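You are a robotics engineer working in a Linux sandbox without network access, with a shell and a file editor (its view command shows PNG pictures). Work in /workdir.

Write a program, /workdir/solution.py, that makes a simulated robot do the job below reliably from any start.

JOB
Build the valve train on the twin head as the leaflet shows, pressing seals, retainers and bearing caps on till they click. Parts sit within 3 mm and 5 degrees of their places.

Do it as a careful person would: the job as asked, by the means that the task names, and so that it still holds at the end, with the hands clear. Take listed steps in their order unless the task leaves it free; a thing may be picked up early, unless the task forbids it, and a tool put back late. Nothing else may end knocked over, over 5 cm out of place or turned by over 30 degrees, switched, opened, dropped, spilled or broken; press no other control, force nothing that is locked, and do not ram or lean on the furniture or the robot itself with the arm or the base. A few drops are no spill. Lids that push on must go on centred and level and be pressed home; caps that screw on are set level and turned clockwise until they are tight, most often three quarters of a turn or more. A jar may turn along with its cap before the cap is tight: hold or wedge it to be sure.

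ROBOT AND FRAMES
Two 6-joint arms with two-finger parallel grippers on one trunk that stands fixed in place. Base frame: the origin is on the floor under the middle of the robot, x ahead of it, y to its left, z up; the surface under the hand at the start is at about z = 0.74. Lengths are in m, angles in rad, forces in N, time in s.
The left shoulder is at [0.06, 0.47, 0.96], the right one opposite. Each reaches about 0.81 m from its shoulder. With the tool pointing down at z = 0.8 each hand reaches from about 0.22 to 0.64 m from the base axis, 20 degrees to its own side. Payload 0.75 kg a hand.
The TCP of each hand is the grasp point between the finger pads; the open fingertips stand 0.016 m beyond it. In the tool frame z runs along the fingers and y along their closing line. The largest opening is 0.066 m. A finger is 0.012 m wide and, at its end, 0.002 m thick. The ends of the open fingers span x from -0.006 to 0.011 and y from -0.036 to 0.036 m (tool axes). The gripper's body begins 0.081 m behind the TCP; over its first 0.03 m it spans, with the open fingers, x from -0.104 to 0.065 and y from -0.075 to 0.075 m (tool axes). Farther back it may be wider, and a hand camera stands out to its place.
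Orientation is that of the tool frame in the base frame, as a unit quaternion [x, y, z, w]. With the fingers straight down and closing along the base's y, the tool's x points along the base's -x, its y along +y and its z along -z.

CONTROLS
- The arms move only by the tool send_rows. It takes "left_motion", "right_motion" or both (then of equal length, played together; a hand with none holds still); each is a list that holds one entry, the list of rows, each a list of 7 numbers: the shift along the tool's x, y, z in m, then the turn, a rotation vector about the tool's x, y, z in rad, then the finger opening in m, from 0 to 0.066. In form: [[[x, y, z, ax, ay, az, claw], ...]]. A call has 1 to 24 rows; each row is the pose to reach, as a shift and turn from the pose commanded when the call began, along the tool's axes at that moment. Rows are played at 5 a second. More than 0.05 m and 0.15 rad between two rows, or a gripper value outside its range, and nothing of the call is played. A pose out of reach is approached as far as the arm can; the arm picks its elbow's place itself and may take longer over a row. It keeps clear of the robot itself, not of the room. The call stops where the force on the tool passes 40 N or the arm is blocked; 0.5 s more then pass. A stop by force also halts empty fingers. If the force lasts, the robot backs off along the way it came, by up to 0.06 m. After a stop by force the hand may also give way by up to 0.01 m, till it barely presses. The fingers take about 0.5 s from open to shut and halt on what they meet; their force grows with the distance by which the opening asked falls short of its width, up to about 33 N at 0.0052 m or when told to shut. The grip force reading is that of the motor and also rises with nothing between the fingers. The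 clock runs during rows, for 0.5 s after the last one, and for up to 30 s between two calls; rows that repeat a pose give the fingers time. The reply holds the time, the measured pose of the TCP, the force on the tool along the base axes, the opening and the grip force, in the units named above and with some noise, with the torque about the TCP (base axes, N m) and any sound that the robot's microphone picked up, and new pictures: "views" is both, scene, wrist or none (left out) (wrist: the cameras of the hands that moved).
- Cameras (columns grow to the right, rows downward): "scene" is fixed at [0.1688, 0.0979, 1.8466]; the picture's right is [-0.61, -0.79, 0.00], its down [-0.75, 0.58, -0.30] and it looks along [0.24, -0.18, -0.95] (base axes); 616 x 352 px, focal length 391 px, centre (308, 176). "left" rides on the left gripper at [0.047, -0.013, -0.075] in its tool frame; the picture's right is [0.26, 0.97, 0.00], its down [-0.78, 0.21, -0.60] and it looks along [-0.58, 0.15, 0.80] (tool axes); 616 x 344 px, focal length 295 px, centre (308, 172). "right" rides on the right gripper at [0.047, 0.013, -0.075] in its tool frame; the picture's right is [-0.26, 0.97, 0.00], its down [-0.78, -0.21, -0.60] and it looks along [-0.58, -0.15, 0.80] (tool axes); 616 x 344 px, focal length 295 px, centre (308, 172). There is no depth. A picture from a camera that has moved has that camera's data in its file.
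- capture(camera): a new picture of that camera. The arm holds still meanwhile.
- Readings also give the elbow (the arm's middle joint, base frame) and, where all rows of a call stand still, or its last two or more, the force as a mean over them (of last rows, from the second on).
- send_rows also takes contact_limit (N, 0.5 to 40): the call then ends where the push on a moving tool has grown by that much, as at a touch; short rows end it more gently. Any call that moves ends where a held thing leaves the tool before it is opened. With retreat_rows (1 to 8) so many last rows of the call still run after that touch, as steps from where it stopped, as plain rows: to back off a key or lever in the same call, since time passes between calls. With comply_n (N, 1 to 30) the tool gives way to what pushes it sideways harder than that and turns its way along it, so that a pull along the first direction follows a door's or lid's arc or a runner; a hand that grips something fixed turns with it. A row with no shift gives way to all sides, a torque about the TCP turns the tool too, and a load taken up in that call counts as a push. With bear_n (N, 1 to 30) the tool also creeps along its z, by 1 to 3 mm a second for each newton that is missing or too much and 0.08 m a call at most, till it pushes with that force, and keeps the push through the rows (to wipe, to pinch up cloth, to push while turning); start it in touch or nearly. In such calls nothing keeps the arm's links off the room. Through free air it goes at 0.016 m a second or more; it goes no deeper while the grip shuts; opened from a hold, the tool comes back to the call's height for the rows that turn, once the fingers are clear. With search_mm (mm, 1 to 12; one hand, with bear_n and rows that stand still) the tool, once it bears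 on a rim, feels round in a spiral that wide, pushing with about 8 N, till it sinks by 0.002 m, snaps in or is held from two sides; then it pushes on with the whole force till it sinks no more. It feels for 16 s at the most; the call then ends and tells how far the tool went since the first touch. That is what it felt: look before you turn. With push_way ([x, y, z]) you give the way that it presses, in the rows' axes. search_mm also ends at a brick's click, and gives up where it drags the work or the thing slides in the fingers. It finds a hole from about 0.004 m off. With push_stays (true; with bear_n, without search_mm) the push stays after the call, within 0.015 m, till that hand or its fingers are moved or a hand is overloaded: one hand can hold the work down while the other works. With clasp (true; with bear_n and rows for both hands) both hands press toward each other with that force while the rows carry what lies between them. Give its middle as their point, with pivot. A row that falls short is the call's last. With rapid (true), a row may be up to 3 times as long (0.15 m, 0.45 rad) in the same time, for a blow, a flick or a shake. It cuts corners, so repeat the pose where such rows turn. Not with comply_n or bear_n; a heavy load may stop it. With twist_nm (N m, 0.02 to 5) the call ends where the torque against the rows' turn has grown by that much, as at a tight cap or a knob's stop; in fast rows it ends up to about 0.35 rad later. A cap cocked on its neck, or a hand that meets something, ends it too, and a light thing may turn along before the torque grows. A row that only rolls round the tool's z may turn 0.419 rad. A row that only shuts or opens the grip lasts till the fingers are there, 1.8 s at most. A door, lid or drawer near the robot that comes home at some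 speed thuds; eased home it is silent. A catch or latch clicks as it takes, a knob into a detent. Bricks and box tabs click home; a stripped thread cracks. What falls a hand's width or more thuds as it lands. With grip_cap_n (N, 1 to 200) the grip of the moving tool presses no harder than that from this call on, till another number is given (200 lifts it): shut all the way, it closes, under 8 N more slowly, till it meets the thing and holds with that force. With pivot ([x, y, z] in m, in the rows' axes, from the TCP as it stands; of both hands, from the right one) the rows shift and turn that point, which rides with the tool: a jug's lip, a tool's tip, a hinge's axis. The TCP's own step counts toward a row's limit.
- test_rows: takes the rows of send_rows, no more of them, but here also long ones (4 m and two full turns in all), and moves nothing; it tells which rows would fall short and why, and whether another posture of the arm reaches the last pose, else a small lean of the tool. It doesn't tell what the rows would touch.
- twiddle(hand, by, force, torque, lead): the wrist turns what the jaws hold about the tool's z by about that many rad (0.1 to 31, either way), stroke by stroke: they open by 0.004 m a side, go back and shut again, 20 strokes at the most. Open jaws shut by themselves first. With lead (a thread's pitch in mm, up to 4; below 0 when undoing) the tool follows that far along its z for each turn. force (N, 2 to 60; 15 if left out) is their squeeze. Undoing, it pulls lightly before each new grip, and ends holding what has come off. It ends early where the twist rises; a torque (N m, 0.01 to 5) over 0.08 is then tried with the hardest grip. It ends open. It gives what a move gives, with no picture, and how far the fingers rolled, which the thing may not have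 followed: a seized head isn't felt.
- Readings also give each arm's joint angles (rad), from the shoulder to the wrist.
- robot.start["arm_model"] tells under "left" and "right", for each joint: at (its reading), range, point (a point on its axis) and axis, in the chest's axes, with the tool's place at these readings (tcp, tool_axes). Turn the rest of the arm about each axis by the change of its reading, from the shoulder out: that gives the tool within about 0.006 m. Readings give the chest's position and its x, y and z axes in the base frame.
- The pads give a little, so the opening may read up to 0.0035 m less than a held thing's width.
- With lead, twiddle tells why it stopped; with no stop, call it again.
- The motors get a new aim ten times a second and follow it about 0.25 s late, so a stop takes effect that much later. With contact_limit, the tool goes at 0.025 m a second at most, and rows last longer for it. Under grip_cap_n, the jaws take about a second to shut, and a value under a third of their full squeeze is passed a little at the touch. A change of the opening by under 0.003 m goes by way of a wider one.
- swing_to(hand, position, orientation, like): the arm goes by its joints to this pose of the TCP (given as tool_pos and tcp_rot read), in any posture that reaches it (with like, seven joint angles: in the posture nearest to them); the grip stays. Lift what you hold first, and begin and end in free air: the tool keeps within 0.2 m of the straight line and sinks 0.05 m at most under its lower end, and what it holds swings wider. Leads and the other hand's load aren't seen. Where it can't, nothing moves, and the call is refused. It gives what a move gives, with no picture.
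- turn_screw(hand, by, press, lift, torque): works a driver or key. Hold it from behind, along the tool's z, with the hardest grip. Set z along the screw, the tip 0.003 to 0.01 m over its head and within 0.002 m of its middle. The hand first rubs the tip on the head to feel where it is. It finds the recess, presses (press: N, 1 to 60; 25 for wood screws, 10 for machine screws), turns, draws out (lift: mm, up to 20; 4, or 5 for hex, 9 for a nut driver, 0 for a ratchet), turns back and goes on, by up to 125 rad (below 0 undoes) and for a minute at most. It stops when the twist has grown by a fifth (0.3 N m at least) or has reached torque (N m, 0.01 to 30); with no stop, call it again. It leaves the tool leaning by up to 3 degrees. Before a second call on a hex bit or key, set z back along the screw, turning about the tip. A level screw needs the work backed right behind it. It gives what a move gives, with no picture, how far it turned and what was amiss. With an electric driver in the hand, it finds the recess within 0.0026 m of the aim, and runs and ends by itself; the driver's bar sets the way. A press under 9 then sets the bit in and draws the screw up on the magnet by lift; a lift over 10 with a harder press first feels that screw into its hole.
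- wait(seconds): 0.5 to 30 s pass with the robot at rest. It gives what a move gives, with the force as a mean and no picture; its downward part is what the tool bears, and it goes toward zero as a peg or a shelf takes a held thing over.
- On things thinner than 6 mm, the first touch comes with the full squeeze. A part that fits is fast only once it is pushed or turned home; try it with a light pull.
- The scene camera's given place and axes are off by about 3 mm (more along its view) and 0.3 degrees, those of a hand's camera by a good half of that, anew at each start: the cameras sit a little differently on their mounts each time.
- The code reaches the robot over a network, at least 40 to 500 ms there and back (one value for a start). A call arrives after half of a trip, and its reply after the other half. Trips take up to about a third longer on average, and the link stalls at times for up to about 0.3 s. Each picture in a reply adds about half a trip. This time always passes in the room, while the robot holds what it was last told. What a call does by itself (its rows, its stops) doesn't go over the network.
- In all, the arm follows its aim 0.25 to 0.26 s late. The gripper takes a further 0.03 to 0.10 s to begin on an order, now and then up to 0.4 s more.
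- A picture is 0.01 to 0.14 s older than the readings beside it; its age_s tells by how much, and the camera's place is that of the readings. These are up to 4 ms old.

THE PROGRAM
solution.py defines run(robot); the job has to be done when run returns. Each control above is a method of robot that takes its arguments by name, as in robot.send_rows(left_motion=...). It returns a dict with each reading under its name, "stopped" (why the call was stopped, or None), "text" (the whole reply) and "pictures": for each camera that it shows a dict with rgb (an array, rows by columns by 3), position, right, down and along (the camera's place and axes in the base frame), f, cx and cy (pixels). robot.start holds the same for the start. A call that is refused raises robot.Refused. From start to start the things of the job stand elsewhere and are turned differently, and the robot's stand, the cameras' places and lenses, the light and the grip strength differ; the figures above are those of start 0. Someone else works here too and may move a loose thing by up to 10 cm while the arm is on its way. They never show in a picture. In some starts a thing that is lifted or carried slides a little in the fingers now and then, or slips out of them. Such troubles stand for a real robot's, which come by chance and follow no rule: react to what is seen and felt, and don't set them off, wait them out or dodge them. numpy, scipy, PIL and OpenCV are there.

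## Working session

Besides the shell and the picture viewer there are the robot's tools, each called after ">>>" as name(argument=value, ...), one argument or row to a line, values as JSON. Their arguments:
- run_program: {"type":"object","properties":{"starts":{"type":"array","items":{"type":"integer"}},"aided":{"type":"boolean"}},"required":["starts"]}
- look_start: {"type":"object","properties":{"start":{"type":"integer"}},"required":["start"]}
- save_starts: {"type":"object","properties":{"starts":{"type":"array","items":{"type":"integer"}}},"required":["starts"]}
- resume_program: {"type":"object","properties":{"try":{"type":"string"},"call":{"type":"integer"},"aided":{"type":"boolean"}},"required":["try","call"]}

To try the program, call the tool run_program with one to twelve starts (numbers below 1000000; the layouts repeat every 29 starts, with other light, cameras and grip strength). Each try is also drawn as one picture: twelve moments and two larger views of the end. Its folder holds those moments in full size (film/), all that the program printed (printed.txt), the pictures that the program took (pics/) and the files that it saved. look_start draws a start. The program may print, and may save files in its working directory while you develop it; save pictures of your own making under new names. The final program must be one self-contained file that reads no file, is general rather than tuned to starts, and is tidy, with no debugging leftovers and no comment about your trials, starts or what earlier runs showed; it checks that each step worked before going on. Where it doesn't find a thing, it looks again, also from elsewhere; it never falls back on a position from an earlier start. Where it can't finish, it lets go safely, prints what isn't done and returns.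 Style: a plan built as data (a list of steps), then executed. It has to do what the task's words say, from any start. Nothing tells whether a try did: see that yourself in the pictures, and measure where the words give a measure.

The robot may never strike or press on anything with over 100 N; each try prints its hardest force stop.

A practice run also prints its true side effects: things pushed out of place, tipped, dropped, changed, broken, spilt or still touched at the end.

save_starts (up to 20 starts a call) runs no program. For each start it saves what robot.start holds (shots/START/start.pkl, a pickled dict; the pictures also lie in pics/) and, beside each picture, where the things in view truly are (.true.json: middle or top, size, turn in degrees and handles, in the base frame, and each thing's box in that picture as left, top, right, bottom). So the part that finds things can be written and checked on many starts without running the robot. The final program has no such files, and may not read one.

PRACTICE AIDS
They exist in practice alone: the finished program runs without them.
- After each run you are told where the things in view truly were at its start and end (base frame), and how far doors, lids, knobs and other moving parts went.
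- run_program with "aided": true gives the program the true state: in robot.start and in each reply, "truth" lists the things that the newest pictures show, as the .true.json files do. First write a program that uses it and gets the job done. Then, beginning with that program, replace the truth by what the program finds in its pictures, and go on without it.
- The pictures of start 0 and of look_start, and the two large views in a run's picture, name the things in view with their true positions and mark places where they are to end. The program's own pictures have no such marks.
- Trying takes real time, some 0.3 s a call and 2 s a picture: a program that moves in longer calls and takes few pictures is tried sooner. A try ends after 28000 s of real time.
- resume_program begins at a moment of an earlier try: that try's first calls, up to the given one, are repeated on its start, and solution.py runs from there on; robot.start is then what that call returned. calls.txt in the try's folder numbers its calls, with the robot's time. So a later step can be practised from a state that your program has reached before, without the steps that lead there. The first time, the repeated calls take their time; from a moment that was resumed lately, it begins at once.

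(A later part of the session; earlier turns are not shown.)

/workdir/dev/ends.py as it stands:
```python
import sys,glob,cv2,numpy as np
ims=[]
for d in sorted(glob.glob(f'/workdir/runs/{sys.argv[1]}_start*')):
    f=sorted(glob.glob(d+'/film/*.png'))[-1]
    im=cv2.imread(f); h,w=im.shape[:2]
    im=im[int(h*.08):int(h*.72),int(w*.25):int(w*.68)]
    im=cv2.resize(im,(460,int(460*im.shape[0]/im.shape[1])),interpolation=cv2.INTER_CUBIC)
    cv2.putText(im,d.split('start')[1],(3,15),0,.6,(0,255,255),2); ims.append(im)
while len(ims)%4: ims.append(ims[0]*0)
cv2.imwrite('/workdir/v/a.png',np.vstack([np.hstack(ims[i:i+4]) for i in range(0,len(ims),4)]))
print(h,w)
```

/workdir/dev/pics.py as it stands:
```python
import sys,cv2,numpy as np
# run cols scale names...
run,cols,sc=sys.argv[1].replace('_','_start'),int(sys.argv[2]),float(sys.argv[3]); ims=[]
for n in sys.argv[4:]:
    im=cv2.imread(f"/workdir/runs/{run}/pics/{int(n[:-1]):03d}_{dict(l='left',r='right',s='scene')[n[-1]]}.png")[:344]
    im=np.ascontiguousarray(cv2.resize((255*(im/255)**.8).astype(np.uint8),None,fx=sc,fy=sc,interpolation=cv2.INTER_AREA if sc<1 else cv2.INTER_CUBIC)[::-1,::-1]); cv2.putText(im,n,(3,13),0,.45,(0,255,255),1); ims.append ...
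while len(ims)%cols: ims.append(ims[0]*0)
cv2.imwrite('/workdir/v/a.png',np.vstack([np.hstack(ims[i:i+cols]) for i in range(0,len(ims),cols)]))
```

View /workdir/v/a.png

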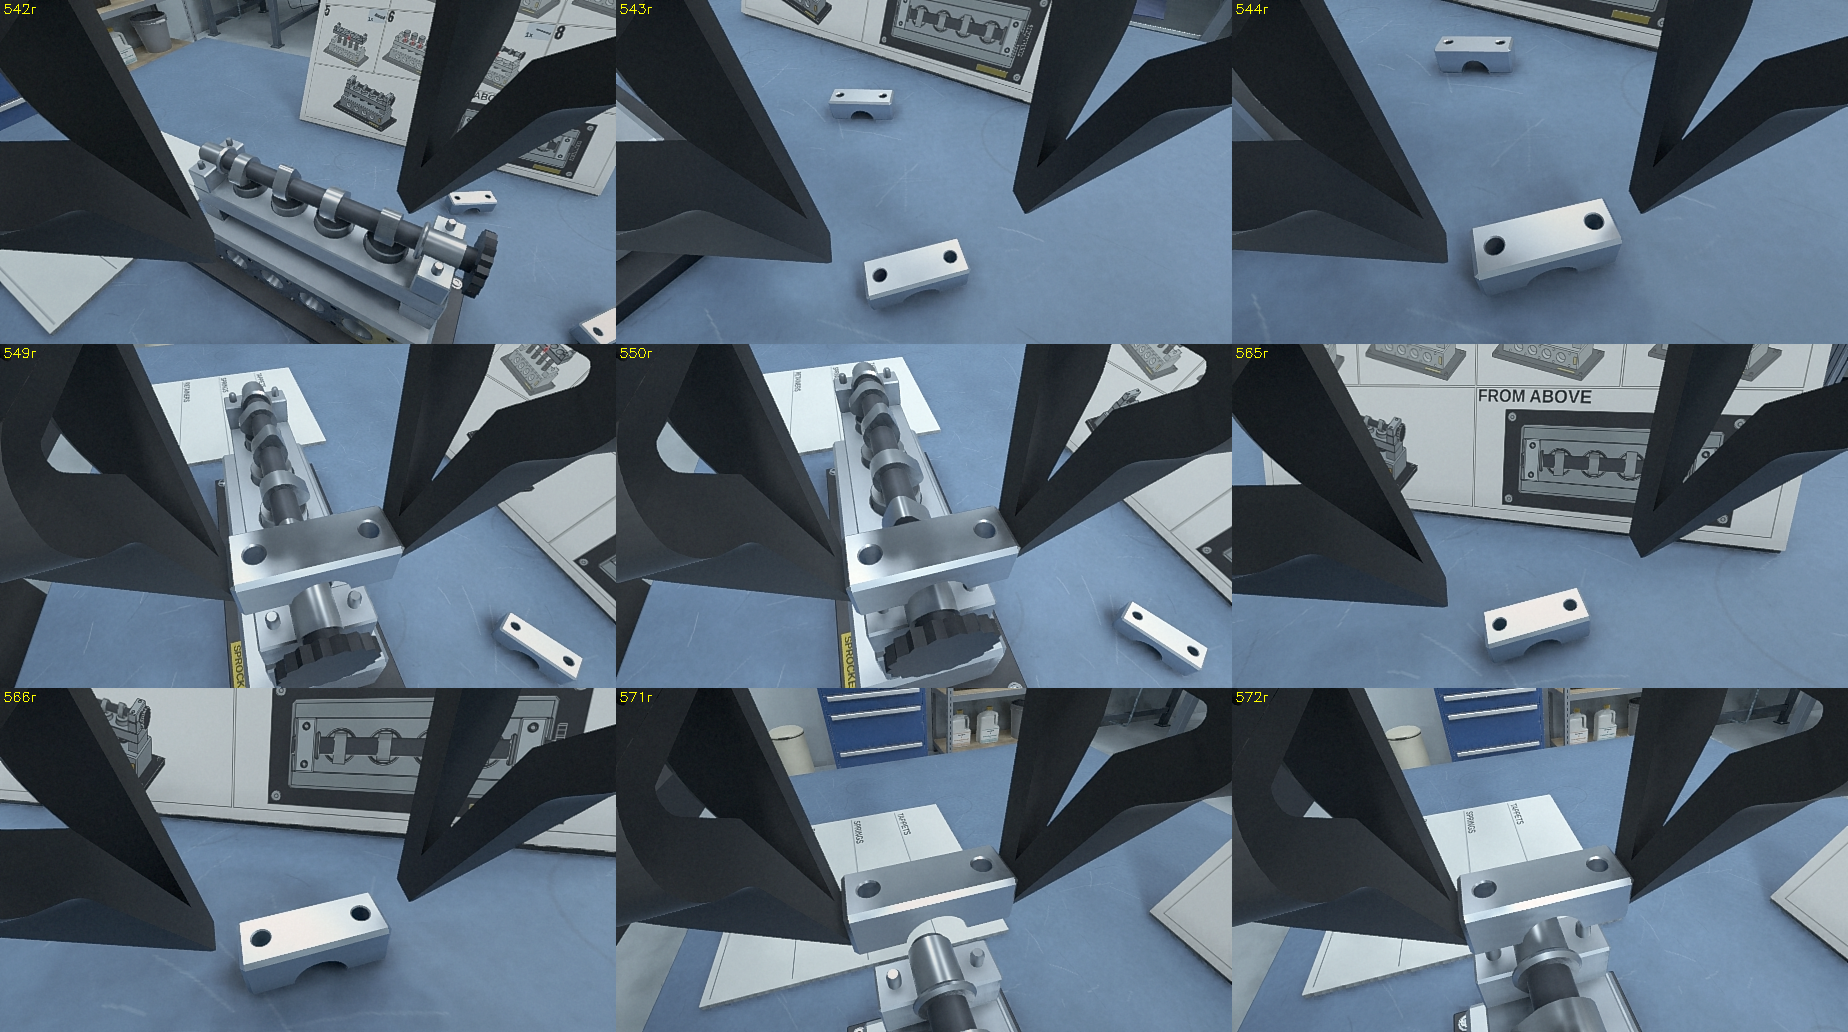

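>>> run_program(
  starts=[115,116,117,118,119,120,121,122,123,124,125,126],
  aided=false,
)

```text
start 115: the program ran to its end; ended at 1109 s after 670 calls; force stops 0; side effects: none; picture: runs/024_start115/film.png
truly, at the start (base frame, m): blue valve spring middle [0.452, 0.401, 0.752], turned 3.0 degrees; bucket tappet middle [0.609, 0.047, 0.752], turned 6.0 degrees; blue valve spring middle [0.526, 0.155, 0.764], turned -24.0 degrees; bucket tappet middle [0.575, -0.025, 0.752], turned 88.0 degrees; blue valve spring middle [0.532, 0.371, 0.764], turned 0.0 degrees; bucket tappet middle [0.638, 0.411, 0.752], turned -25.0 degrees; blue valve spring middle [0.322, -0.064, 0.758], turned -40.0 degrees; bucket tappet middle [0.638, -0.074, 0.752], turned 59.0 degrees; cam housing middle [0.322, -0.299, 0.764], turned -97.0 degrees; camshaft middle [0.438, -0.386, 0.77], turned -86.0 degrees; stem seal middle [0.645, 0.284, 0.746], turned -168.0 degrees; spring retainer middle [0.648, 0.223, 0.745], turned -2.0 degrees; spring retainer middle [0.278, 0.071, 0.745], turned 147.0 degrees; stem seal middle [0.391, -0.095, 0.746], turned 178.0 degrees; spring retainer middle [0.564, 0.269, 0.751], turned 130.0 degrees; spring retainer middle [0.412, 0.116, 0.748], turned 8.0 degrees
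truly, at the end (base frame, m): bucket tappet middle [0.475, -0.071, 0.838], turned 4.0 degrees; bucket tappet middle [0.475, -0.113, 0.838], turned 139.0 degrees; bucket tappet middle [0.475, -0.029, 0.838], turned 76.0 degrees; cam housing middle [0.475, -0.05, 0.846], turned -90.0 degrees; camshaft middle [0.475, -0.056, 0.863], turned -90.0 degrees; bearing cap middle [0.475, 0.048, 0.872], turned 90.0 degrees; bearing cap middle [0.475, -0.148, 0.872], turned -90.0 degrees; camshaft rest middle [0.435, -0.382, 0.755], turned -86.0 degrees; kitting board middle [0.445, 0.25, 0.743], turned -90.0 degrees
Done: press the four stem seals on, green side up, till they click
valve spring: it has slipped out of the fingers
valve spring: it has shifted too far in the fingers
Done: set the four valve springs over the stems
Done: press the four spring retainers on till they click
Done: set the cam housing on its dowels
tappet: it has gone from under the fingers
Done: put the four tappets in, closed side up
Done: lay the camshaft in, its sprocket at the label's end
Done: press the two bearing caps on till they click

start 116: the program ran to its end; ended at 1072 s after 445 calls; force stops 0; side effects: none; picture: runs/024_start116/film.png
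truly, at the start (base frame, m): blue valve spring middle [0.502, 0.292, 0.764], turned 38.0 degrees; bucket tappet middle [0.292, 0.2, 0.752], turned 151.0 degrees; blue valve spring middle [0.289, 0.273, 0.758], turned 108.0 degrees; bucket tappet middle [0.331, 0.024, 0.752], turned -180.0 degrees; blue valve spring middle [0.569, 0.278, 0.764], turned 83.0 degrees; bucket tappet middle [0.4, 0.413, 0.752], turned -102.0 degrees; blue valve spring middle [0.359, 0.2, 0.764], turned -88.0 degrees; bucket tappet middle [0.439, 0.313, 0.758], turned -170.0 degrees; cam housing middle [0.339, -0.334, 0.764], turned -91.0 degrees; camshaft middle [0.445, -0.361, 0.77], turned -102.0 degrees; spring retainer middle [0.371, 0.081, 0.745], turned -160.0 degrees; stem seal middle [0.618, 0.248, 0.746], turned 96.0 degrees; spring retainer middle [0.584, -0.082, 0.745], turned 162.0 degrees; spring retainer middle [0.381, 0.313, 0.751], turned -76.0 degrees; stem seal middle [0.316, -0.091, 0.746], turned 130.0 degrees; spring retainer middle [0.354, -0.028, 0.745], turned 148.0 degrees
truly, at the end (base frame, m): blue valve spring middle [0.475, 0.013, 0.82], turned 4.0 degrees; bucket tappet middle [0.292, 0.2, 0.752], turned 151.0 degrees; blue valve spring middle [0.475, -0.113, 0.82], turned -11.0 degrees; bucket tappet middle [0.331, 0.024, 0.752], turned -180.0 degrees; blue valve spring middle [0.475, -0.029, 0.82], turned 39.0 degrees; bucket tappet middle [0.4, 0.413, 0.752], turned -102.0 degrees; blue valve spring middle [0.475, -0.071, 0.82], turned 166.0 degrees; bucket tappet middle [0.439, 0.313, 0.758], turned -170.0 degrees; cam housing middle [0.339, -0.334, 0.764], turned -91.0 degrees; camshaft middle [0.445, -0.361, 0.77], turned -102.0 degrees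; stem seal middle [0.475, 0.013, 0.812], turned 118.0 degrees; spring retainer middle [0.402, 0.036, 0.745], turned -119.0 degrees; spring retainer middle [0.475, -0.071, 0.841], turned 142.0 degrees; stem seal middle [0.475, -0.071, 0.812], turned -133.0 degrees; spring retainer middle [0.475, 0.013, 0.841], turned 179.0 degrees; spring retainer middle [0.475, -0.113, 0.841], turned 133.0 degrees
Done: press the four stem seals on, green side up, till they click
Done: set the four valve springs over the stems
spring retainer: it has slipped out of the fingers
spring retainer: it is not where it was seen
spring retainer: it is not where it was seen
spring retainer: it is not where it was seen
spring retainer: it is not where it was seen
spring retainer: it is not where it was seen
spring retainer: it is not where it was seen
Giving up: 1 of 4 seats for a spring retainer are still empty
Not done: press the four spring retainers on till they click
Not done: set the cam housing on its dowels
Not done: put the four tappets in, closed side up
Not done: lay the camshaft in, its sprocket at the label's end
Not done: press the two bearing caps on till they click

start 117: the program ran to its end; ended at 1260 s after 585 calls; force stops 0; side effects: none; picture: runs/024_start117/film.png
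truly, at the start (base frame, m): bucket tappet middle [0.536, 0.215, 0.757], turned -177.0 degrees; blue valve spring middle [0.274, 0.064, 0.758], turned 29.0 degrees; bucket tappet middle [0.586, 0.139, 0.752], turned 108.0 degrees; blue valve spring middle [0.358, 0.351, 0.764], turned 94.0 degrees; bucket tappet middle [0.429, 0.286, 0.758], turned -65.0 degrees; cam housing middle [0.273, -0.357, 0.764], turned -96.0 degrees; camshaft middle [0.392, -0.387, 0.77], turned -74.0 degrees; spring retainer middle [0.653, 0.263, 0.745], turned 46.0 degrees; spring retainer middle [0.281, -0.002, 0.745], turned -85.0 degrees; spring retainer middle [0.495, 0.319, 0.751], turned -160.0 degrees; spring retainer middle [0.579, 0.249, 0.745], turned 158.0 degrees; bearing cap middle [0.543, -0.185, 0.749], turned -175.0 degrees; bearing cap middle [0.541, -0.329, 0.749], turned 89.0 degrees; kitting board middle [0.395, 0.25, 0.743], turned -90.0 degrees; camshaft rest middle [0.391, -0.382, 0.755], turned -74.0 degrees; leaflet middle [0.74, -0.153, 0.873], turned -76.0 degrees
truly, at the end (base frame, m): bucket tappet middle [0.425, -0.113, 0.838], turned -35.0 degrees; cam housing middle [0.425, -0.05, 0.846], turned 90.0 degrees; camshaft middle [0.425, -0.056, 0.863], turned -90.0 degrees; bearing cap middle [0.425, 0.048, 0.872], turned 90.0 degrees; camshaft rest middle [0.388, -0.383, 0.755], turned -74.0 degrees; kitting board middle [0.395, 0.25, 0.743], turned -90.0 degrees
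stem seal: it has gone from under the fingers
Done: press the four stem seals on, green side up, till they click
Done: set the four valve springs over the stems
Done: press the four spring retainers on till they click
Done: set the cam housing on its dowels
tappet: it is not where it was seen
tappet: it has slipped out of the fingers
Done: put the four tappets in, closed side up
Done: lay the camshaft in, its sprocket at the label's end
Done: press the two bearing caps on till they click

start 118: the program ran to its end; ended at 1061 s after 628 calls; force stops 0; side effects: none; picture: runs/024_start118/film.png
truly, at the start (base frame, m): blue valve spring middle [0.399, 0.291, 0.758], turned 61.0 degrees; bucket tappet middle [0.523, 0.276, 0.752], turned 168.0 degrees; blue valve spring middle [0.241, 0.193, 0.758], turned 121.0 degrees; bucket tappet middle [0.383, 0.096, 0.758], turned 107.0 degrees; blue valve spring middle [0.507, -0.23, 0.758], turned 135.0 degrees; bucket tappet middle [0.591, -0.191, 0.752], turned 148.0 degrees; blue valve spring middle [0.434, 0.087, 0.764], turned -156.0 degrees; bucket tappet middle [0.525, -0.091, 0.752], turned 141.0 degrees; cam housing middle [0.286, -0.262, 0.764], turned 104.0 degrees; camshaft middle [0.446, -0.504, 0.77], turned -112.0 degrees; spring retainer middle [0.66, 0.174, 0.745], turned -124.0 degrees; spring retainer middle [0.273, -0.075, 0.745], turned -84.0 degrees; spring retainer middle [0.635, 0.073, 0.745], turned -58.0 degrees; spring retainer middle [0.597, -0.05, 0.745], turned -127.0 degrees; bearing cap middle [0.539, -0.325, 0.749], turned 39.0 degrees; bearing cap middle [0.329, -0.572, 0.749], turned 106.0 degrees
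truly, at the end (base frame, m): bucket tappet middle [0.425, -0.263, 0.838], turned 112.0 degrees; blue valve spring middle [0.425, -0.222, 0.82], turned -103.0 degrees; bucket tappet middle [0.426, -0.179, 0.838], turned 92.0 degrees; blue valve spring middle [0.425, -0.137, 0.82], turned -142.0 degrees; bucket tappet middle [0.425, -0.221, 0.838], turned -160.0 degrees; cam housing middle [0.425, -0.2, 0.846], turned -90.0 degrees; camshaft middle [0.425, -0.205, 0.863], turned -90.0 degrees; stem seal middle [0.425, -0.137, 0.812], turned 1.0 degrees; stem seal middle [0.425, -0.221, 0.812], turned 67.0 degrees; bearing cap middle [0.425, -0.298, 0.872], turned 90.0 degrees; bearing cap middle [0.425, -0.102, 0.872], turned 90.0 degrees; camshaft rest middle [0.446, -0.499, 0.755], turned -112.0 degrees
Done: press the four stem seals on, green side up, till they click
valve spring: it has gone from under the fingers
Done: set the four valve springs over the stems
Done: press the four spring retainers on till they click
Done: set the cam housing on its dowels
Done: put the four tappets in, closed side up
Done: lay the camshaft in, its sprocket at the label's end
Done: press the two bearing caps on till they click

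start 119: the program ran to its end; ended at 876 s after 533 calls; force stops 0; side effects: none; picture: runs/024_start119/film.png
truly, at the start (base frame, m): blue valve spring middle [0.473, 0.223, 0.764], turned 143.0 degrees; bucket tappet middle [0.434, 0.165, 0.758], turned -93.0 degrees; blue valve spring middle [0.584, 0.009, 0.758], turned 168.0 degrees; bucket tappet middle [0.293, 0.198, 0.755], turned 121.0 degrees; blue valve spring middle [0.599, 0.457, 0.758], turned 43.0 degrees; bucket tappet middle [0.378, 0.325, 0.758], turned -32.0 degrees; blue valve spring middle [0.492, 0.454, 0.758], turned -86.0 degrees; bucket tappet middle [0.667, 0.156, 0.752], turned 102.0 degrees; cam housing middle [0.33, -0.31, 0.764], turned -89.0 degrees; camshaft middle [0.438, -0.376, 0.77], turned -68.0 degrees; stem seal middle [0.361, 0.062, 0.746], turned -14.0 degrees; spring retainer middle [0.354, 0.0, 0.745], turned 146.0 degrees; stem seal middle [0.548, 0.383, 0.746], turned -108.0 degrees; spring retainer middle [0.364, -0.072, 0.745], turned 133.0 degrees; stem seal middle [0.675, 0.362, 0.746], turned 41.0 degrees; spring retainer middle [0.668, 0.249, 0.745], turned -171.0 degrees
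truly, at the end (base frame, m): bucket tappet middle [0.475, -0.113, 0.838], turned -92.0 degrees; bucket tappet middle [0.475, -0.029, 0.838], turned -122.0 degrees; bucket tappet middle [0.475, -0.071, 0.838], turned 85.0 degrees; cam housing middle [0.475, -0.05, 0.846], turned -90.0 degrees; camshaft middle [0.475, -0.055, 0.863], turned -90.0 degrees; bearing cap middle [0.475, 0.048, 0.872], turned -90.0 degrees; bearing cap middle [0.475, -0.148, 0.872], turned 90.0 degrees; camshaft rest middle [0.434, -0.372, 0.755], turned -68.0 degrees; kitting board middle [0.441, 0.241, 0.743], turned -93.0 degrees
stem seal: it has gone from under the fingers
Done: press the four stem seals on, green side up, till they click
Done: set the four valve springs over the stems
Done: press the four spring retainers on till they click
Done: set the cam housing on its dowels
Done: put the four tappets in, closed side up
Done: lay the camshaft in, its sprocket at the label's end
Done: press the two bearing caps on till they click

start 120: the program ran to its end; ended at 1165 s after 554 calls; force stops 0; side effects: none; picture: runs/024_start120/film.png
truly, at the start (base frame, m): blue valve spring middle [0.494, 0.413, 0.758], turned 32.0 degrees; bucket tappet middle [0.343, 0.331, 0.755], turned 93.0 degrees; blue valve spring middle [0.299, 0.282, 0.764], turned -50.0 degrees; bucket tappet middle [0.328, 0.026, 0.752], turned 169.0 degrees; blue valve spring middle [0.546, -0.071, 0.758], turned -9.0 degrees; bucket tappet middle [0.305, -0.079, 0.752], turned 107.0 degrees; blue valve spring middle [0.622, 0.126, 0.758], turned 28.0 degrees; bucket tappet middle [0.513, 0.069, 0.756], turned 58.0 degrees; cam housing middle [0.272, -0.434, 0.764],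 turned -90.0 degrees; camshaft middle [0.564, -0.291, 0.756], turned 91.0 degrees; stem seal middle [0.466, 0.162, 0.752], turned -166.0 degrees; spring retainer middle [0.427, 0.152, 0.751], turned 62.0 degrees; stem seal middle [0.516, 0.27, 0.752], turned -103.0 degrees; spring retainer middle [0.26, 0.175, 0.751], turned 30.0 degrees; stem seal middle [0.516, 0.174, 0.752], turned -96.0 degrees; spring retainer middle [0.254, -0.154, 0.745], turned -178.0 degrees
truly, at the end (base frame, m): bucket tappet middle [0.425, -0.037, 0.838], turned -80.0 degrees; bucket tappet middle [0.426, -0.163, 0.838], turned -159.0 degrees; bucket tappet middle [0.425, -0.121, 0.838], turned 93.0 degrees; bucket tappet middle [0.425, -0.079, 0.838], turned 58.0 degrees; cam housing middle [0.425, -0.1, 0.846], turned 90.0 degrees; camshaft middle [0.425, -0.105, 0.863], turned -90.0 degrees; bearing cap middle [0.425, -0.002, 0.872], turned 90.0 degrees; bearing cap middle [0.425, -0.198, 0.872], turned -90.0 degrees; camshaft rest middle [0.395, -0.4, 0.755], turned -90.0 degrees; kitting board middle [0.385, 0.195, 0.743], turned -90.0 degrees
Done: press the four stem seals on, green side up, till they click
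Done: set the four valve springs over the stems
Done: press the four spring retainers on till they click
Done: set the cam housing on its dowels
Done: put the four tappets in, closed side up
Done: lay the camshaft in, its sprocket at the label's end
Done: press the two bearing caps on till they click

start 121: the program ran to its end; ended at 935 s after 492 calls; force stops 0; side effects: none; picture: runs/024_start121/film.png
truly, at the start (base frame, m): blue valve spring middle [0.312, 0.27, 0.764], turned 42.0 degrees; bucket tappet middle [0.397, 0.166, 0.758], turned 4.0 degrees; blue valve spring middle [0.582, 0.014, 0.758], turned -9.0 degrees; bucket tappet middle [0.506, 0.004, 0.752], turned -53.0 degrees; blue valve spring middle [0.559, -0.131, 0.758], turned 117.0 degrees; bucket tappet middle [0.481, 0.131, 0.758], turned -153.0 degrees; bucket tappet middle [0.315, 0.004, 0.752], turned 162.0 degrees; cam housing middle [0.276, -0.408, 0.764], turned 74.0 degrees; camshaft middle [0.384, -0.429, 0.77], turned -87.0 degrees; stem seal middle [0.64, 0.232, 0.746], turned -47.0 degrees; spring retainer middle [0.385, 0.247, 0.751], turned -25.0 degrees; stem seal middle [0.547, -0.069, 0.746], turned -41.0 degrees; spring retainer middle [0.34, 0.068, 0.749], turned -107.0 degrees; stem seal middle [0.314, -0.159, 0.746], turned -14.0 degrees; stem seal middle [0.548, 0.26, 0.746], turned 54.0 degrees; spring retainer middle [0.289, -0.121, 0.745], turned -94.0 degrees
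truly, at the end (base frame, m): bucket tappet middle [0.425, -0.079, 0.838], turned -115.0 degrees; bucket tappet middle [0.425, -0.037, 0.838], turned 163.0 degrees; bucket tappet middle [0.425, -0.121, 0.838], turned 162.0 degrees; cam housing middle [0.425, -0.1, 0.846], turned -90.0 degrees; camshaft middle [0.425, -0.106, 0.863], turned -90.0 degrees; bearing cap middle [0.425, -0.002, 0.872], turned -89.0 degrees; bearing cap middle [0.425, -0.198, 0.872], turned 90.0 degrees; camshaft rest middle [0.381, -0.425, 0.755], turned -87.0 degrees; kitting board middle [0.395, 0.2, 0.743], turned -90.0 degrees
stem seal: it has gone from under the fingers
Done: press the four stem seals on, green side up, till they click
Done: set the four valve springs over the stems
Done: press the four spring retainers on till they click
Done: set the cam housing on its dowels
tappet: it has slipped out of the fingers
Done: put the four tappets in, closed side up
Done: lay the camshaft in, its sprocket at the label's end
Done: press the two bearing caps on till they click

start 122: the program ran to its end; ended at 1044 s after 558 calls; force stops 0; side effects: none; picture: runs/024_start122/film.png
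truly, at the start (base frame, m): blue valve spring middle [0.237, 0.231, 0.752], turned -95.0 degrees; bucket tappet middle [0.422, 0.436, 0.755], turned -14.0 degrees; blue valve spring middle [0.35, 0.21, 0.764], turned -84.0 degrees; bucket tappet middle [0.537, 0.087, 0.752], turned -173.0 degrees; blue valve spring middle [0.622, -0.063, 0.758], turned 75.0 degrees; bucket tappet middle [0.617, 0.098, 0.752], turned 9.0 degrees; blue valve spring middle [0.329, 0.515, 0.758], turned 70.0 degrees; bucket tappet middle [0.583, 0.246, 0.752], turned -30.0 degrees; cam housing middle [0.293, -0.338, 0.764], turned 113.0 degrees; camshaft middle [0.531, -0.087, 0.756], turned 87.0 degrees; stem seal middle [0.243, 0.312, 0.746], turned 5.0 degrees; spring retainer middle [0.561, 0.419, 0.745], turned 34.0 degrees; stem seal middle [0.507, 0.304, 0.752], turned -145.0 degrees; spring retainer middle [0.419, 0.242, 0.751], turned 126.0 degrees; stem seal middle [0.552, 0.133, 0.746], turned -179.0 degrees; spring retainer middle [0.652, 0.472, 0.745], turned -18.0 degrees
truly, at the end (base frame, m): bucket tappet middle [0.425, -0.021, 0.838], turned -126.0 degrees; bucket tappet middle [0.425, 0.021, 0.838], turned -173.0 degrees; bucket tappet middle [0.425, -0.063, 0.838], turned -23.0 degrees; cam housing middle [0.425, 0.0, 0.846], turned -90.0 degrees; camshaft middle [0.425, -0.006, 0.863], turned -90.0 degrees; bearing cap middle [0.425, 0.098, 0.872], turned -91.0 degrees; bearing cap middle [0.425, -0.098, 0.872], turned -90.0 degrees; camshaft rest middle [0.395, -0.3, 0.755], turned -90.0 degrees; kitting board middle [0.395, 0.3, 0.743], turned -90.0 degrees
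Done: press the four stem seals on, green side up, till they click
valve spring: it has shifted too far in the fingers
Done: set the four valve springs over the stems
Done: press the four spring retainers on till they click
Done: set the cam housing on its dowels
Done: put the four tappets in, closed side up
Done: lay the camshaft in, its sprocket at the label's end
Done: press the two bearing caps on till they click

start 123: the program ran to its end; ended at 974 s after 521 calls; force stops 0; side effects: none; picture: runs/024_start123/film.png
truly, at the start (base frame, m): blue valve spring middle [0.505, 0.269, 0.764], turned 124.0 degrees; bucket tappet middle [0.341, 0.388, 0.755], turned 155.0 degrees; blue valve spring middle [0.418, 0.327, 0.764], turned 76.0 degrees; bucket tappet middle [0.648, 0.282, 0.752], turned -14.0 degrees; blue valve spring middle [0.305, -0.085, 0.758], turned -49.0 degrees; bucket tappet middle [0.252, 0.141, 0.756], turned 103.0 degrees; blue valve spring middle [0.218, -0.136, 0.758], turned -1.0 degrees; bucket tappet middle [0.464, 0.334, 0.758], turned 12.0 degrees; cam housing middle [0.319, -0.404, 0.764], turned -87.0 degrees; camshaft middle [0.455, -0.359, 0.77], turned -102.0 degrees; spring retainer middle [0.584, 0.141, 0.745], turned -70.0 degrees; stem seal middle [0.439, 0.414, 0.746], turned -160.0 degrees; spring retainer middle [0.555, 0.085, 0.745], turned -98.0 degrees; stem seal middle [0.518, 0.071, 0.746], turned 91.0 degrees; spring retainer middle [0.566, 0.273, 0.745], turned -25.0 degrees; stem seal middle [0.368, 0.468, 0.746], turned -164.0 degrees
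truly, at the end (base frame, m): bucket tappet middle [0.425, -0.071, 0.838], turned 2.0 degrees; bucket tappet middle [0.425, -0.029, 0.838], turned -45.0 degrees; blue valve spring middle [0.425, -0.113, 0.82], turned -136.0 degrees; bucket tappet middle [0.425, 0.013, 0.838], turned -34.0 degrees; cam housing middle [0.425, -0.05, 0.846], turned 90.0 degrees; camshaft middle [0.425, -0.056, 0.863], turned -90.0 degrees; spring retainer middle [0.425, -0.113, 0.841], turned 150.0 degrees; bearing cap middle [0.425, -0.148, 0.872], turned 90.0 degrees; bearing cap middle [0.425, 0.048, 0.872], turned -90.0 degrees; camshaft rest middle [0.452, -0.354, 0.755], turned -102.0 degrees; kitting board middle [0.395, 0.25, 0.743], turned -90.0 degrees
Done: press the four stem seals on, green side up, till they click
Done: set the four valve springs over the stems
Done: press the four spring retainers on till they click
Done: set the cam housing on its dowels
Done: put the four tappets in, closed side up
Done: lay the camshaft in, its sprocket at the label's end
Done: press the two bearing caps on till they click

start 124: the program ran to its end; ended at 1109 s after 623 calls; force stops 0; side effects: none; picture: runs/024_start124/film.png
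truly, at the start (base frame, m): blue valve spring middle [0.584, 0.162, 0.758], turned -67.0 degrees; bucket tappet middle [0.494, 0.274, 0.758], turned -145.0 degrees; blue valve spring middle [0.501, 0.067, 0.758], turned 7.0 degrees; bucket tappet middle [0.338, 0.264, 0.758], turned 46.0 degrees; blue valve spring middle [0.466, 0.53, 0.758], turned 10.0 degrees; bucket tappet middle [0.245, 0.308, 0.752], turned 93.0 degrees; blue valve spring middle [0.323, 0.007, 0.758], turned 168.0 degrees; bucket tappet middle [0.529, 0.513, 0.752], turned 161.0 degrees; cam housing middle [0.265, -0.373, 0.764], turned -88.0 degrees; camshaft middle [0.403, -0.278, 0.77], turned -99.0 degrees; spring retainer middle [0.245, 0.087, 0.745], turned 73.0 degrees; stem seal middle [0.407, 0.354, 0.752], turned -1.0 degrees; spring retainer middle [0.591, 0.283, 0.745], turned 24.0 degrees; stem seal middle [0.4, 0.495, 0.746], turned 25.0 degrees; spring retainer middle [0.243, -0.012, 0.745], turned -90.0 degrees; spring retainer middle [0.58, 0.073, 0.745], turned -108.0 degrees
truly, at the end (base frame, m): bucket tappet middle [0.425, -0.021, 0.838], turned -176.0 degrees; bucket tappet middle [0.425, -0.063, 0.838], turned -167.0 degrees; bucket tappet middle [0.425, 0.021, 0.838], turned 101.0 degrees; cam housing middle [0.425, 0.0, 0.846], turned -90.0 degrees; camshaft middle [0.425, -0.004, 0.863], turned -90.0 degrees; bearing cap middle [0.425, -0.098, 0.872], turned -89.0 degrees; bearing cap middle [0.425, 0.098, 0.872], turned 90.0 degrees; kitting board middle [0.395, 0.3, 0.743], turned -90.0 degrees; camshaft rest middle [0.402, -0.273, 0.755], turned -98.0 degrees
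Done: press the four stem seals on, green side up, till they click
Done: set the four valve springs over the stems
Done: press the four spring retainers on till they click
cam housing: it has gone from under the fingers
Done: set the cam housing on its dowels
Done: put the four tappets in, closed side up
camshaft: it is not home in its seat
Done: lay the camshaft in, its sprocket at the label's end
bearing cap: it does not go into its seat
bearing cap: it does not go into its seat
Done: press the two bearing caps on till they click

start 125: the program ran to its end; ended at 983 s after 578 calls; force stops 0; side effects: none; picture: runs/024_start125/film.png
truly, at the start (base frame, m): blue valve spring middle [0.474, 0.389, 0.758], turned -33.0 degrees; bucket tappet middle [0.426, 0.21, 0.758], turned -168.0 degrees; blue valve spring middle [0.284, 0.32, 0.752], turned 82.0 degrees; bucket tappet middle [0.615, -0.057, 0.752], turned -89.0 degrees; blue valve spring middle [0.534, 0.235, 0.764], turned 102.0 degrees; bucket tappet middle [0.373, 0.296, 0.758], turned 164.0 degrees; blue valve spring middle [0.374, -0.166, 0.758], turned -61.0 degrees; cam housing middle [0.341, -0.348, 0.764], turned 104.0 degrees; camshaft middle [0.488, -0.383, 0.77], turned -106.0 degrees; stem seal middle [0.422, 0.166, 0.752], turned -88.0 degrees; spring retainer middle [0.634, 0.137, 0.745], turned 37.0 degrees; stem seal middle [0.496, 0.279, 0.752], turned -71.0 degrees; spring retainer middle [0.348, -0.006, 0.745], turned -31.0 degrees; stem seal middle [0.351, 0.041, 0.746], turned -118.0 degrees; spring retainer middle [0.584, -0.112, 0.745], turned 30.0 degrees; stem seal middle [0.513, 0.161, 0.752], turned 106.0 degrees
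truly, at the end (base frame, m): blue valve spring middle [0.475, -0.163, 0.82], turned 27.0 degrees; blue valve spring middle [0.475, -0.037, 0.82], turned 102.0 degrees; bucket tappet middle [0.475, -0.163, 0.838], turned 118.0 degrees; blue valve spring middle [0.475, -0.121, 0.82], turned -61.0 degrees; cam housing middle [0.475, -0.1, 0.846], turned -90.0 degrees; camshaft middle [0.475, -0.106, 0.863], turned -90.0 degrees; stem seal middle [0.475, -0.037, 0.812], turned 107.0 degrees; bearing cap middle [0.475, -0.198, 0.872], turned 90.0 degrees; bearing cap middle [0.475, -0.002, 0.872], turned 90.0 degrees; camshaft rest middle [0.486, -0.378, 0.755], turned -106.0 degrees; kitting board middle [0.445, 0.2, 0.743], turned -90.0 degrees
Done: press the four stem seals on, green side up, till they click
Done: set the four valve springs over the stems
Done: press the four spring retainers on till they click
Done: set the cam housing on its dowels
Done: put the four tappets in, closed side up
Done: lay the camshaft in, its sprocket at the label's end
Done: press the two bearing caps on till they click

start 126: the program ran to its end; ended at 982 s after 592 calls; force stops 0; side effects: none; picture: runs/024_start126/film.png
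truly, at the start (base frame, m): blue valve spring middle [0.461, 0.228, 0.764], turned -179.0 degrees; bucket tappet middle [0.638, 0.135, 0.752], turned 106.0 degrees; blue valve spring middle [0.3, 0.037, 0.758], turned 66.0 degrees; bucket tappet middle [0.493, 0.066, 0.756], turned -16.0 degrees; blue valve spring middle [0.629, 0.3, 0.758], turned 34.0 degrees; bucket tappet middle [0.314, 0.401, 0.752], turned 21.0 degrees; blue valve spring middle [0.37, -0.054, 0.758], turned -67.0 degrees; bucket tappet middle [0.573, -0.049, 0.752], turned -61.0 degrees; cam housing middle [0.333, -0.315, 0.764], turned -73.0 degrees; camshaft middle [0.448, -0.382, 0.77], turned -93.0 degrees; stem seal middle [0.274, 0.087, 0.746], turned 144.0 degrees; spring retainer middle [0.712, 0.382, 0.745], turned -89.0 degrees; stem seal middle [0.376, 0.2, 0.752], turned 31.0 degrees; spring retainer middle [0.579, 0.098, 0.751], turned -91.0 degrees; stem seal middle [0.635, 0.03, 0.746], turned -46.0 degrees; spring retainer middle [0.499, 0.404, 0.745], turned 111.0 degrees
truly, at the end (base frame, m): bucket tappet middle [0.475, -0.163, 0.838], turned -18.0 degrees; blue valve spring middle [0.475, -0.163, 0.82], turned -83.0 degrees; cam housing middle [0.475, -0.1, 0.846], turned -90.0 degrees; camshaft middle [0.475, -0.106, 0.863], turned -90.0 degrees; stem seal middle [0.475, -0.163, 0.812], turned -47.0 degrees; bearing cap middle [0.475, -0.002, 0.872], turned 90.0 degrees; bearing cap middle [0.475, -0.198, 0.873], turned -90.0 degrees; camshaft rest middle [0.446, -0.377, 0.755], turned -93.0 degrees; kitting board middle [0.447, 0.201, 0.743], turned -89.0 degrees
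Done: press the four stem seals on, green side up, till they click
Done: set the four valve springs over the stems
Done: press the four spring retainers on till they click
Done: set the cam housing on its dowels
Done: put the four tappets in, closed side up
Done: lay the camshaft in, its sprocket at the label's end
Done: press the two bearing caps on till they click
```

```bash
cd /workdir; export OMP_NUM_THREADS=1; cmp solution.py old/final_023.py && echo same; for s in 116 123; do ls runs/024_start$s/pics | grep png | tr '\n' ' ' | sed 's/_right.png/r/g; s/_left.png/l/g; s/_scene.png/s/g' | cut -c 1-2600; echo; echo; done; python dev/ends.py 024
```

```text
same
000l 000r 000s 003l 003r 004l 004r 006l 006r 008l 008r 009l 009r 011l 011r 012l 012r 013l 013r 015l 015r 016l 016r 017l 017r 020r 022r 028r 029r 047r 049r 055r 056r 079l 080l 086l 087l 103l 105l 110l 112l 129l 131l 136l 137l 147l 163l 164l 165l 171l 172l 181l 192l 193l 194l 202l 203l 211l 225l 226l 228l 233l 241r 242r 247r 248r 261r 274r 275r 276r 282r 283r 302r 303r 313l 316r 317r 320l 321l 326l 327l 356r 357r 362r 363r 386l 386r 387l 387r 388l 388r 390l 390r 391l 391r 392l 392r 393l 393r 394l 394r 395l 395r 396l 396r 397l 397r 399r 402l 404r 405r 406r 407r 410l 412l 412r 413l 413r 414l 414r 415l 415r 416l 416r 417l 417r 418l 418r 419l 419r 421l 421r 422l 422r 423l 423r 425l 427l 428l 430l 431l 433r 436l 438l 438r 439l 439r 440l 440r 441l 441r 442l 442r 443l 443r 444l 444r 445l 445r 446l 446r 447l 447r 448l 448r 450r 453l 455r 456r 457r 460l 462r 465l 467l 468l 469l 471l 471r 472l 472r 473l 473r 474l 474r 476l 476r 477l 477r 478l 478r 479l 479r 480l 480r 481l 481r 482l 482r 484r 487r 489r 490r 491r 492r 494r 496r 


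000l 000r 000s 003l 003r 004l 004r 006l 006r 008l 008r 009l 009r 011l 011r 012l 012r 013l 013r 015l 015r 016l 016r 017l 017r 021l 023l 030l 032l 051l 052l 058l 060l 079l 080l 087l 088l 107l 108l 114l 122r 124r 131r 133r 152r 154r 159r 160r 172r 185r 188l 189l 194l 196l 206l 220l 224r 225r 231r 233r 244r 258r 260l 262l 267l 268l 278l 289l 290l 291l 297l 298l 311l 312l 318l 319l 328l 329l 349r 350r 357r 358r 370l 371l 376l 377l 390r 391r 392r 398r 399r 406r 416r 418l 419l 428l 429l 441l 442l 443l 450l 451l 463l 464l 465l 472l 473l 485l 487r 488r 496r 497r 509r 510r 511r 512r 518r 519r 531r 532r 533r 538r 540r 551r 552r 557r 558r 


400 640
```

View /workdir/v/a.png

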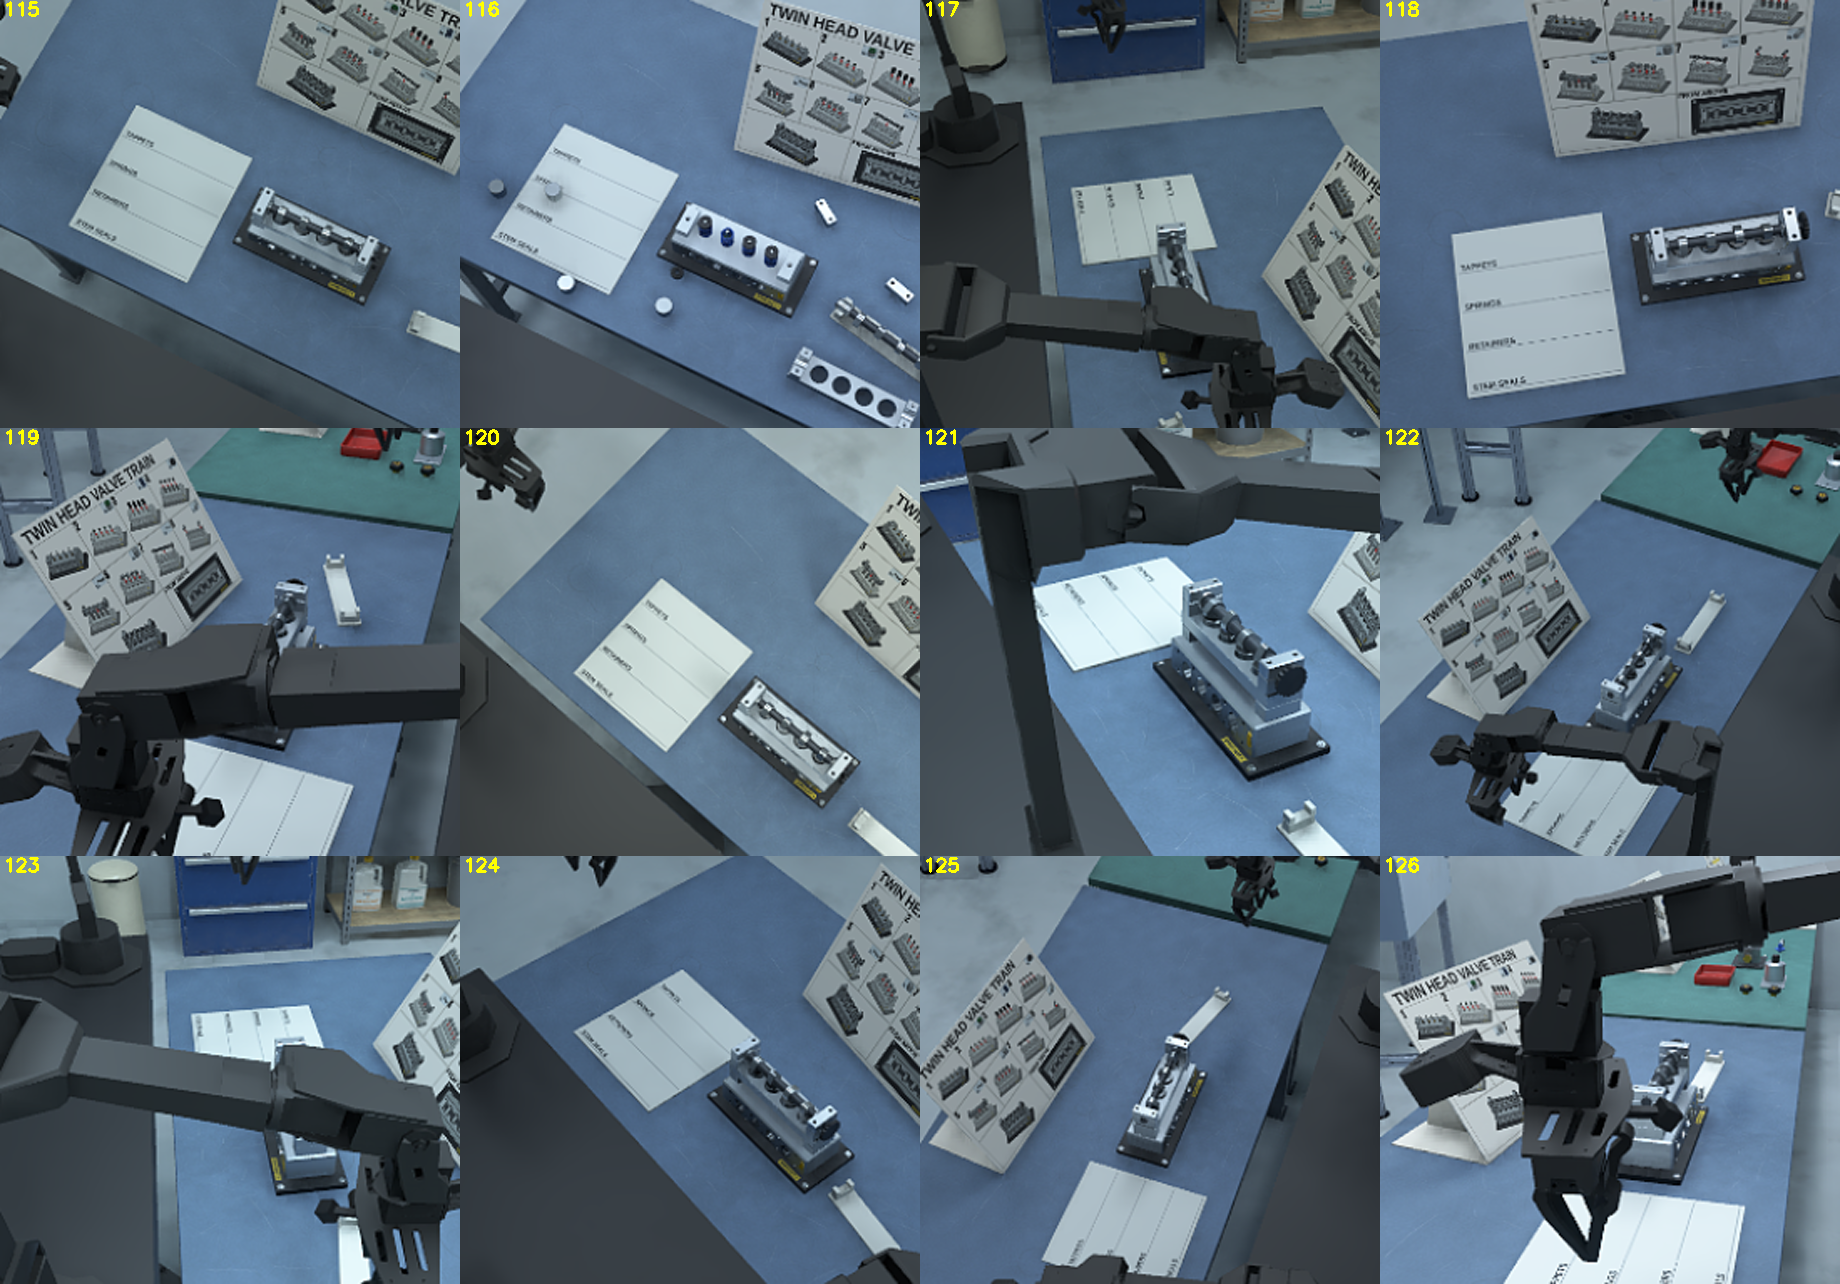

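```bash
cd /workdir; export OMP_NUM_THREADS=1; python dev/pics.py 024_123 3 1 485l 496r 497r 509r 518r 519r 531r 538r 557r; cp v/a.png v/b.png; python dev/pics.py 024_116 3 1 302r 303r 313l 316r 317r 320l 321l 399r 402l 404r 405r 406r 407r 410l 425l
```

```text
(no output)
```

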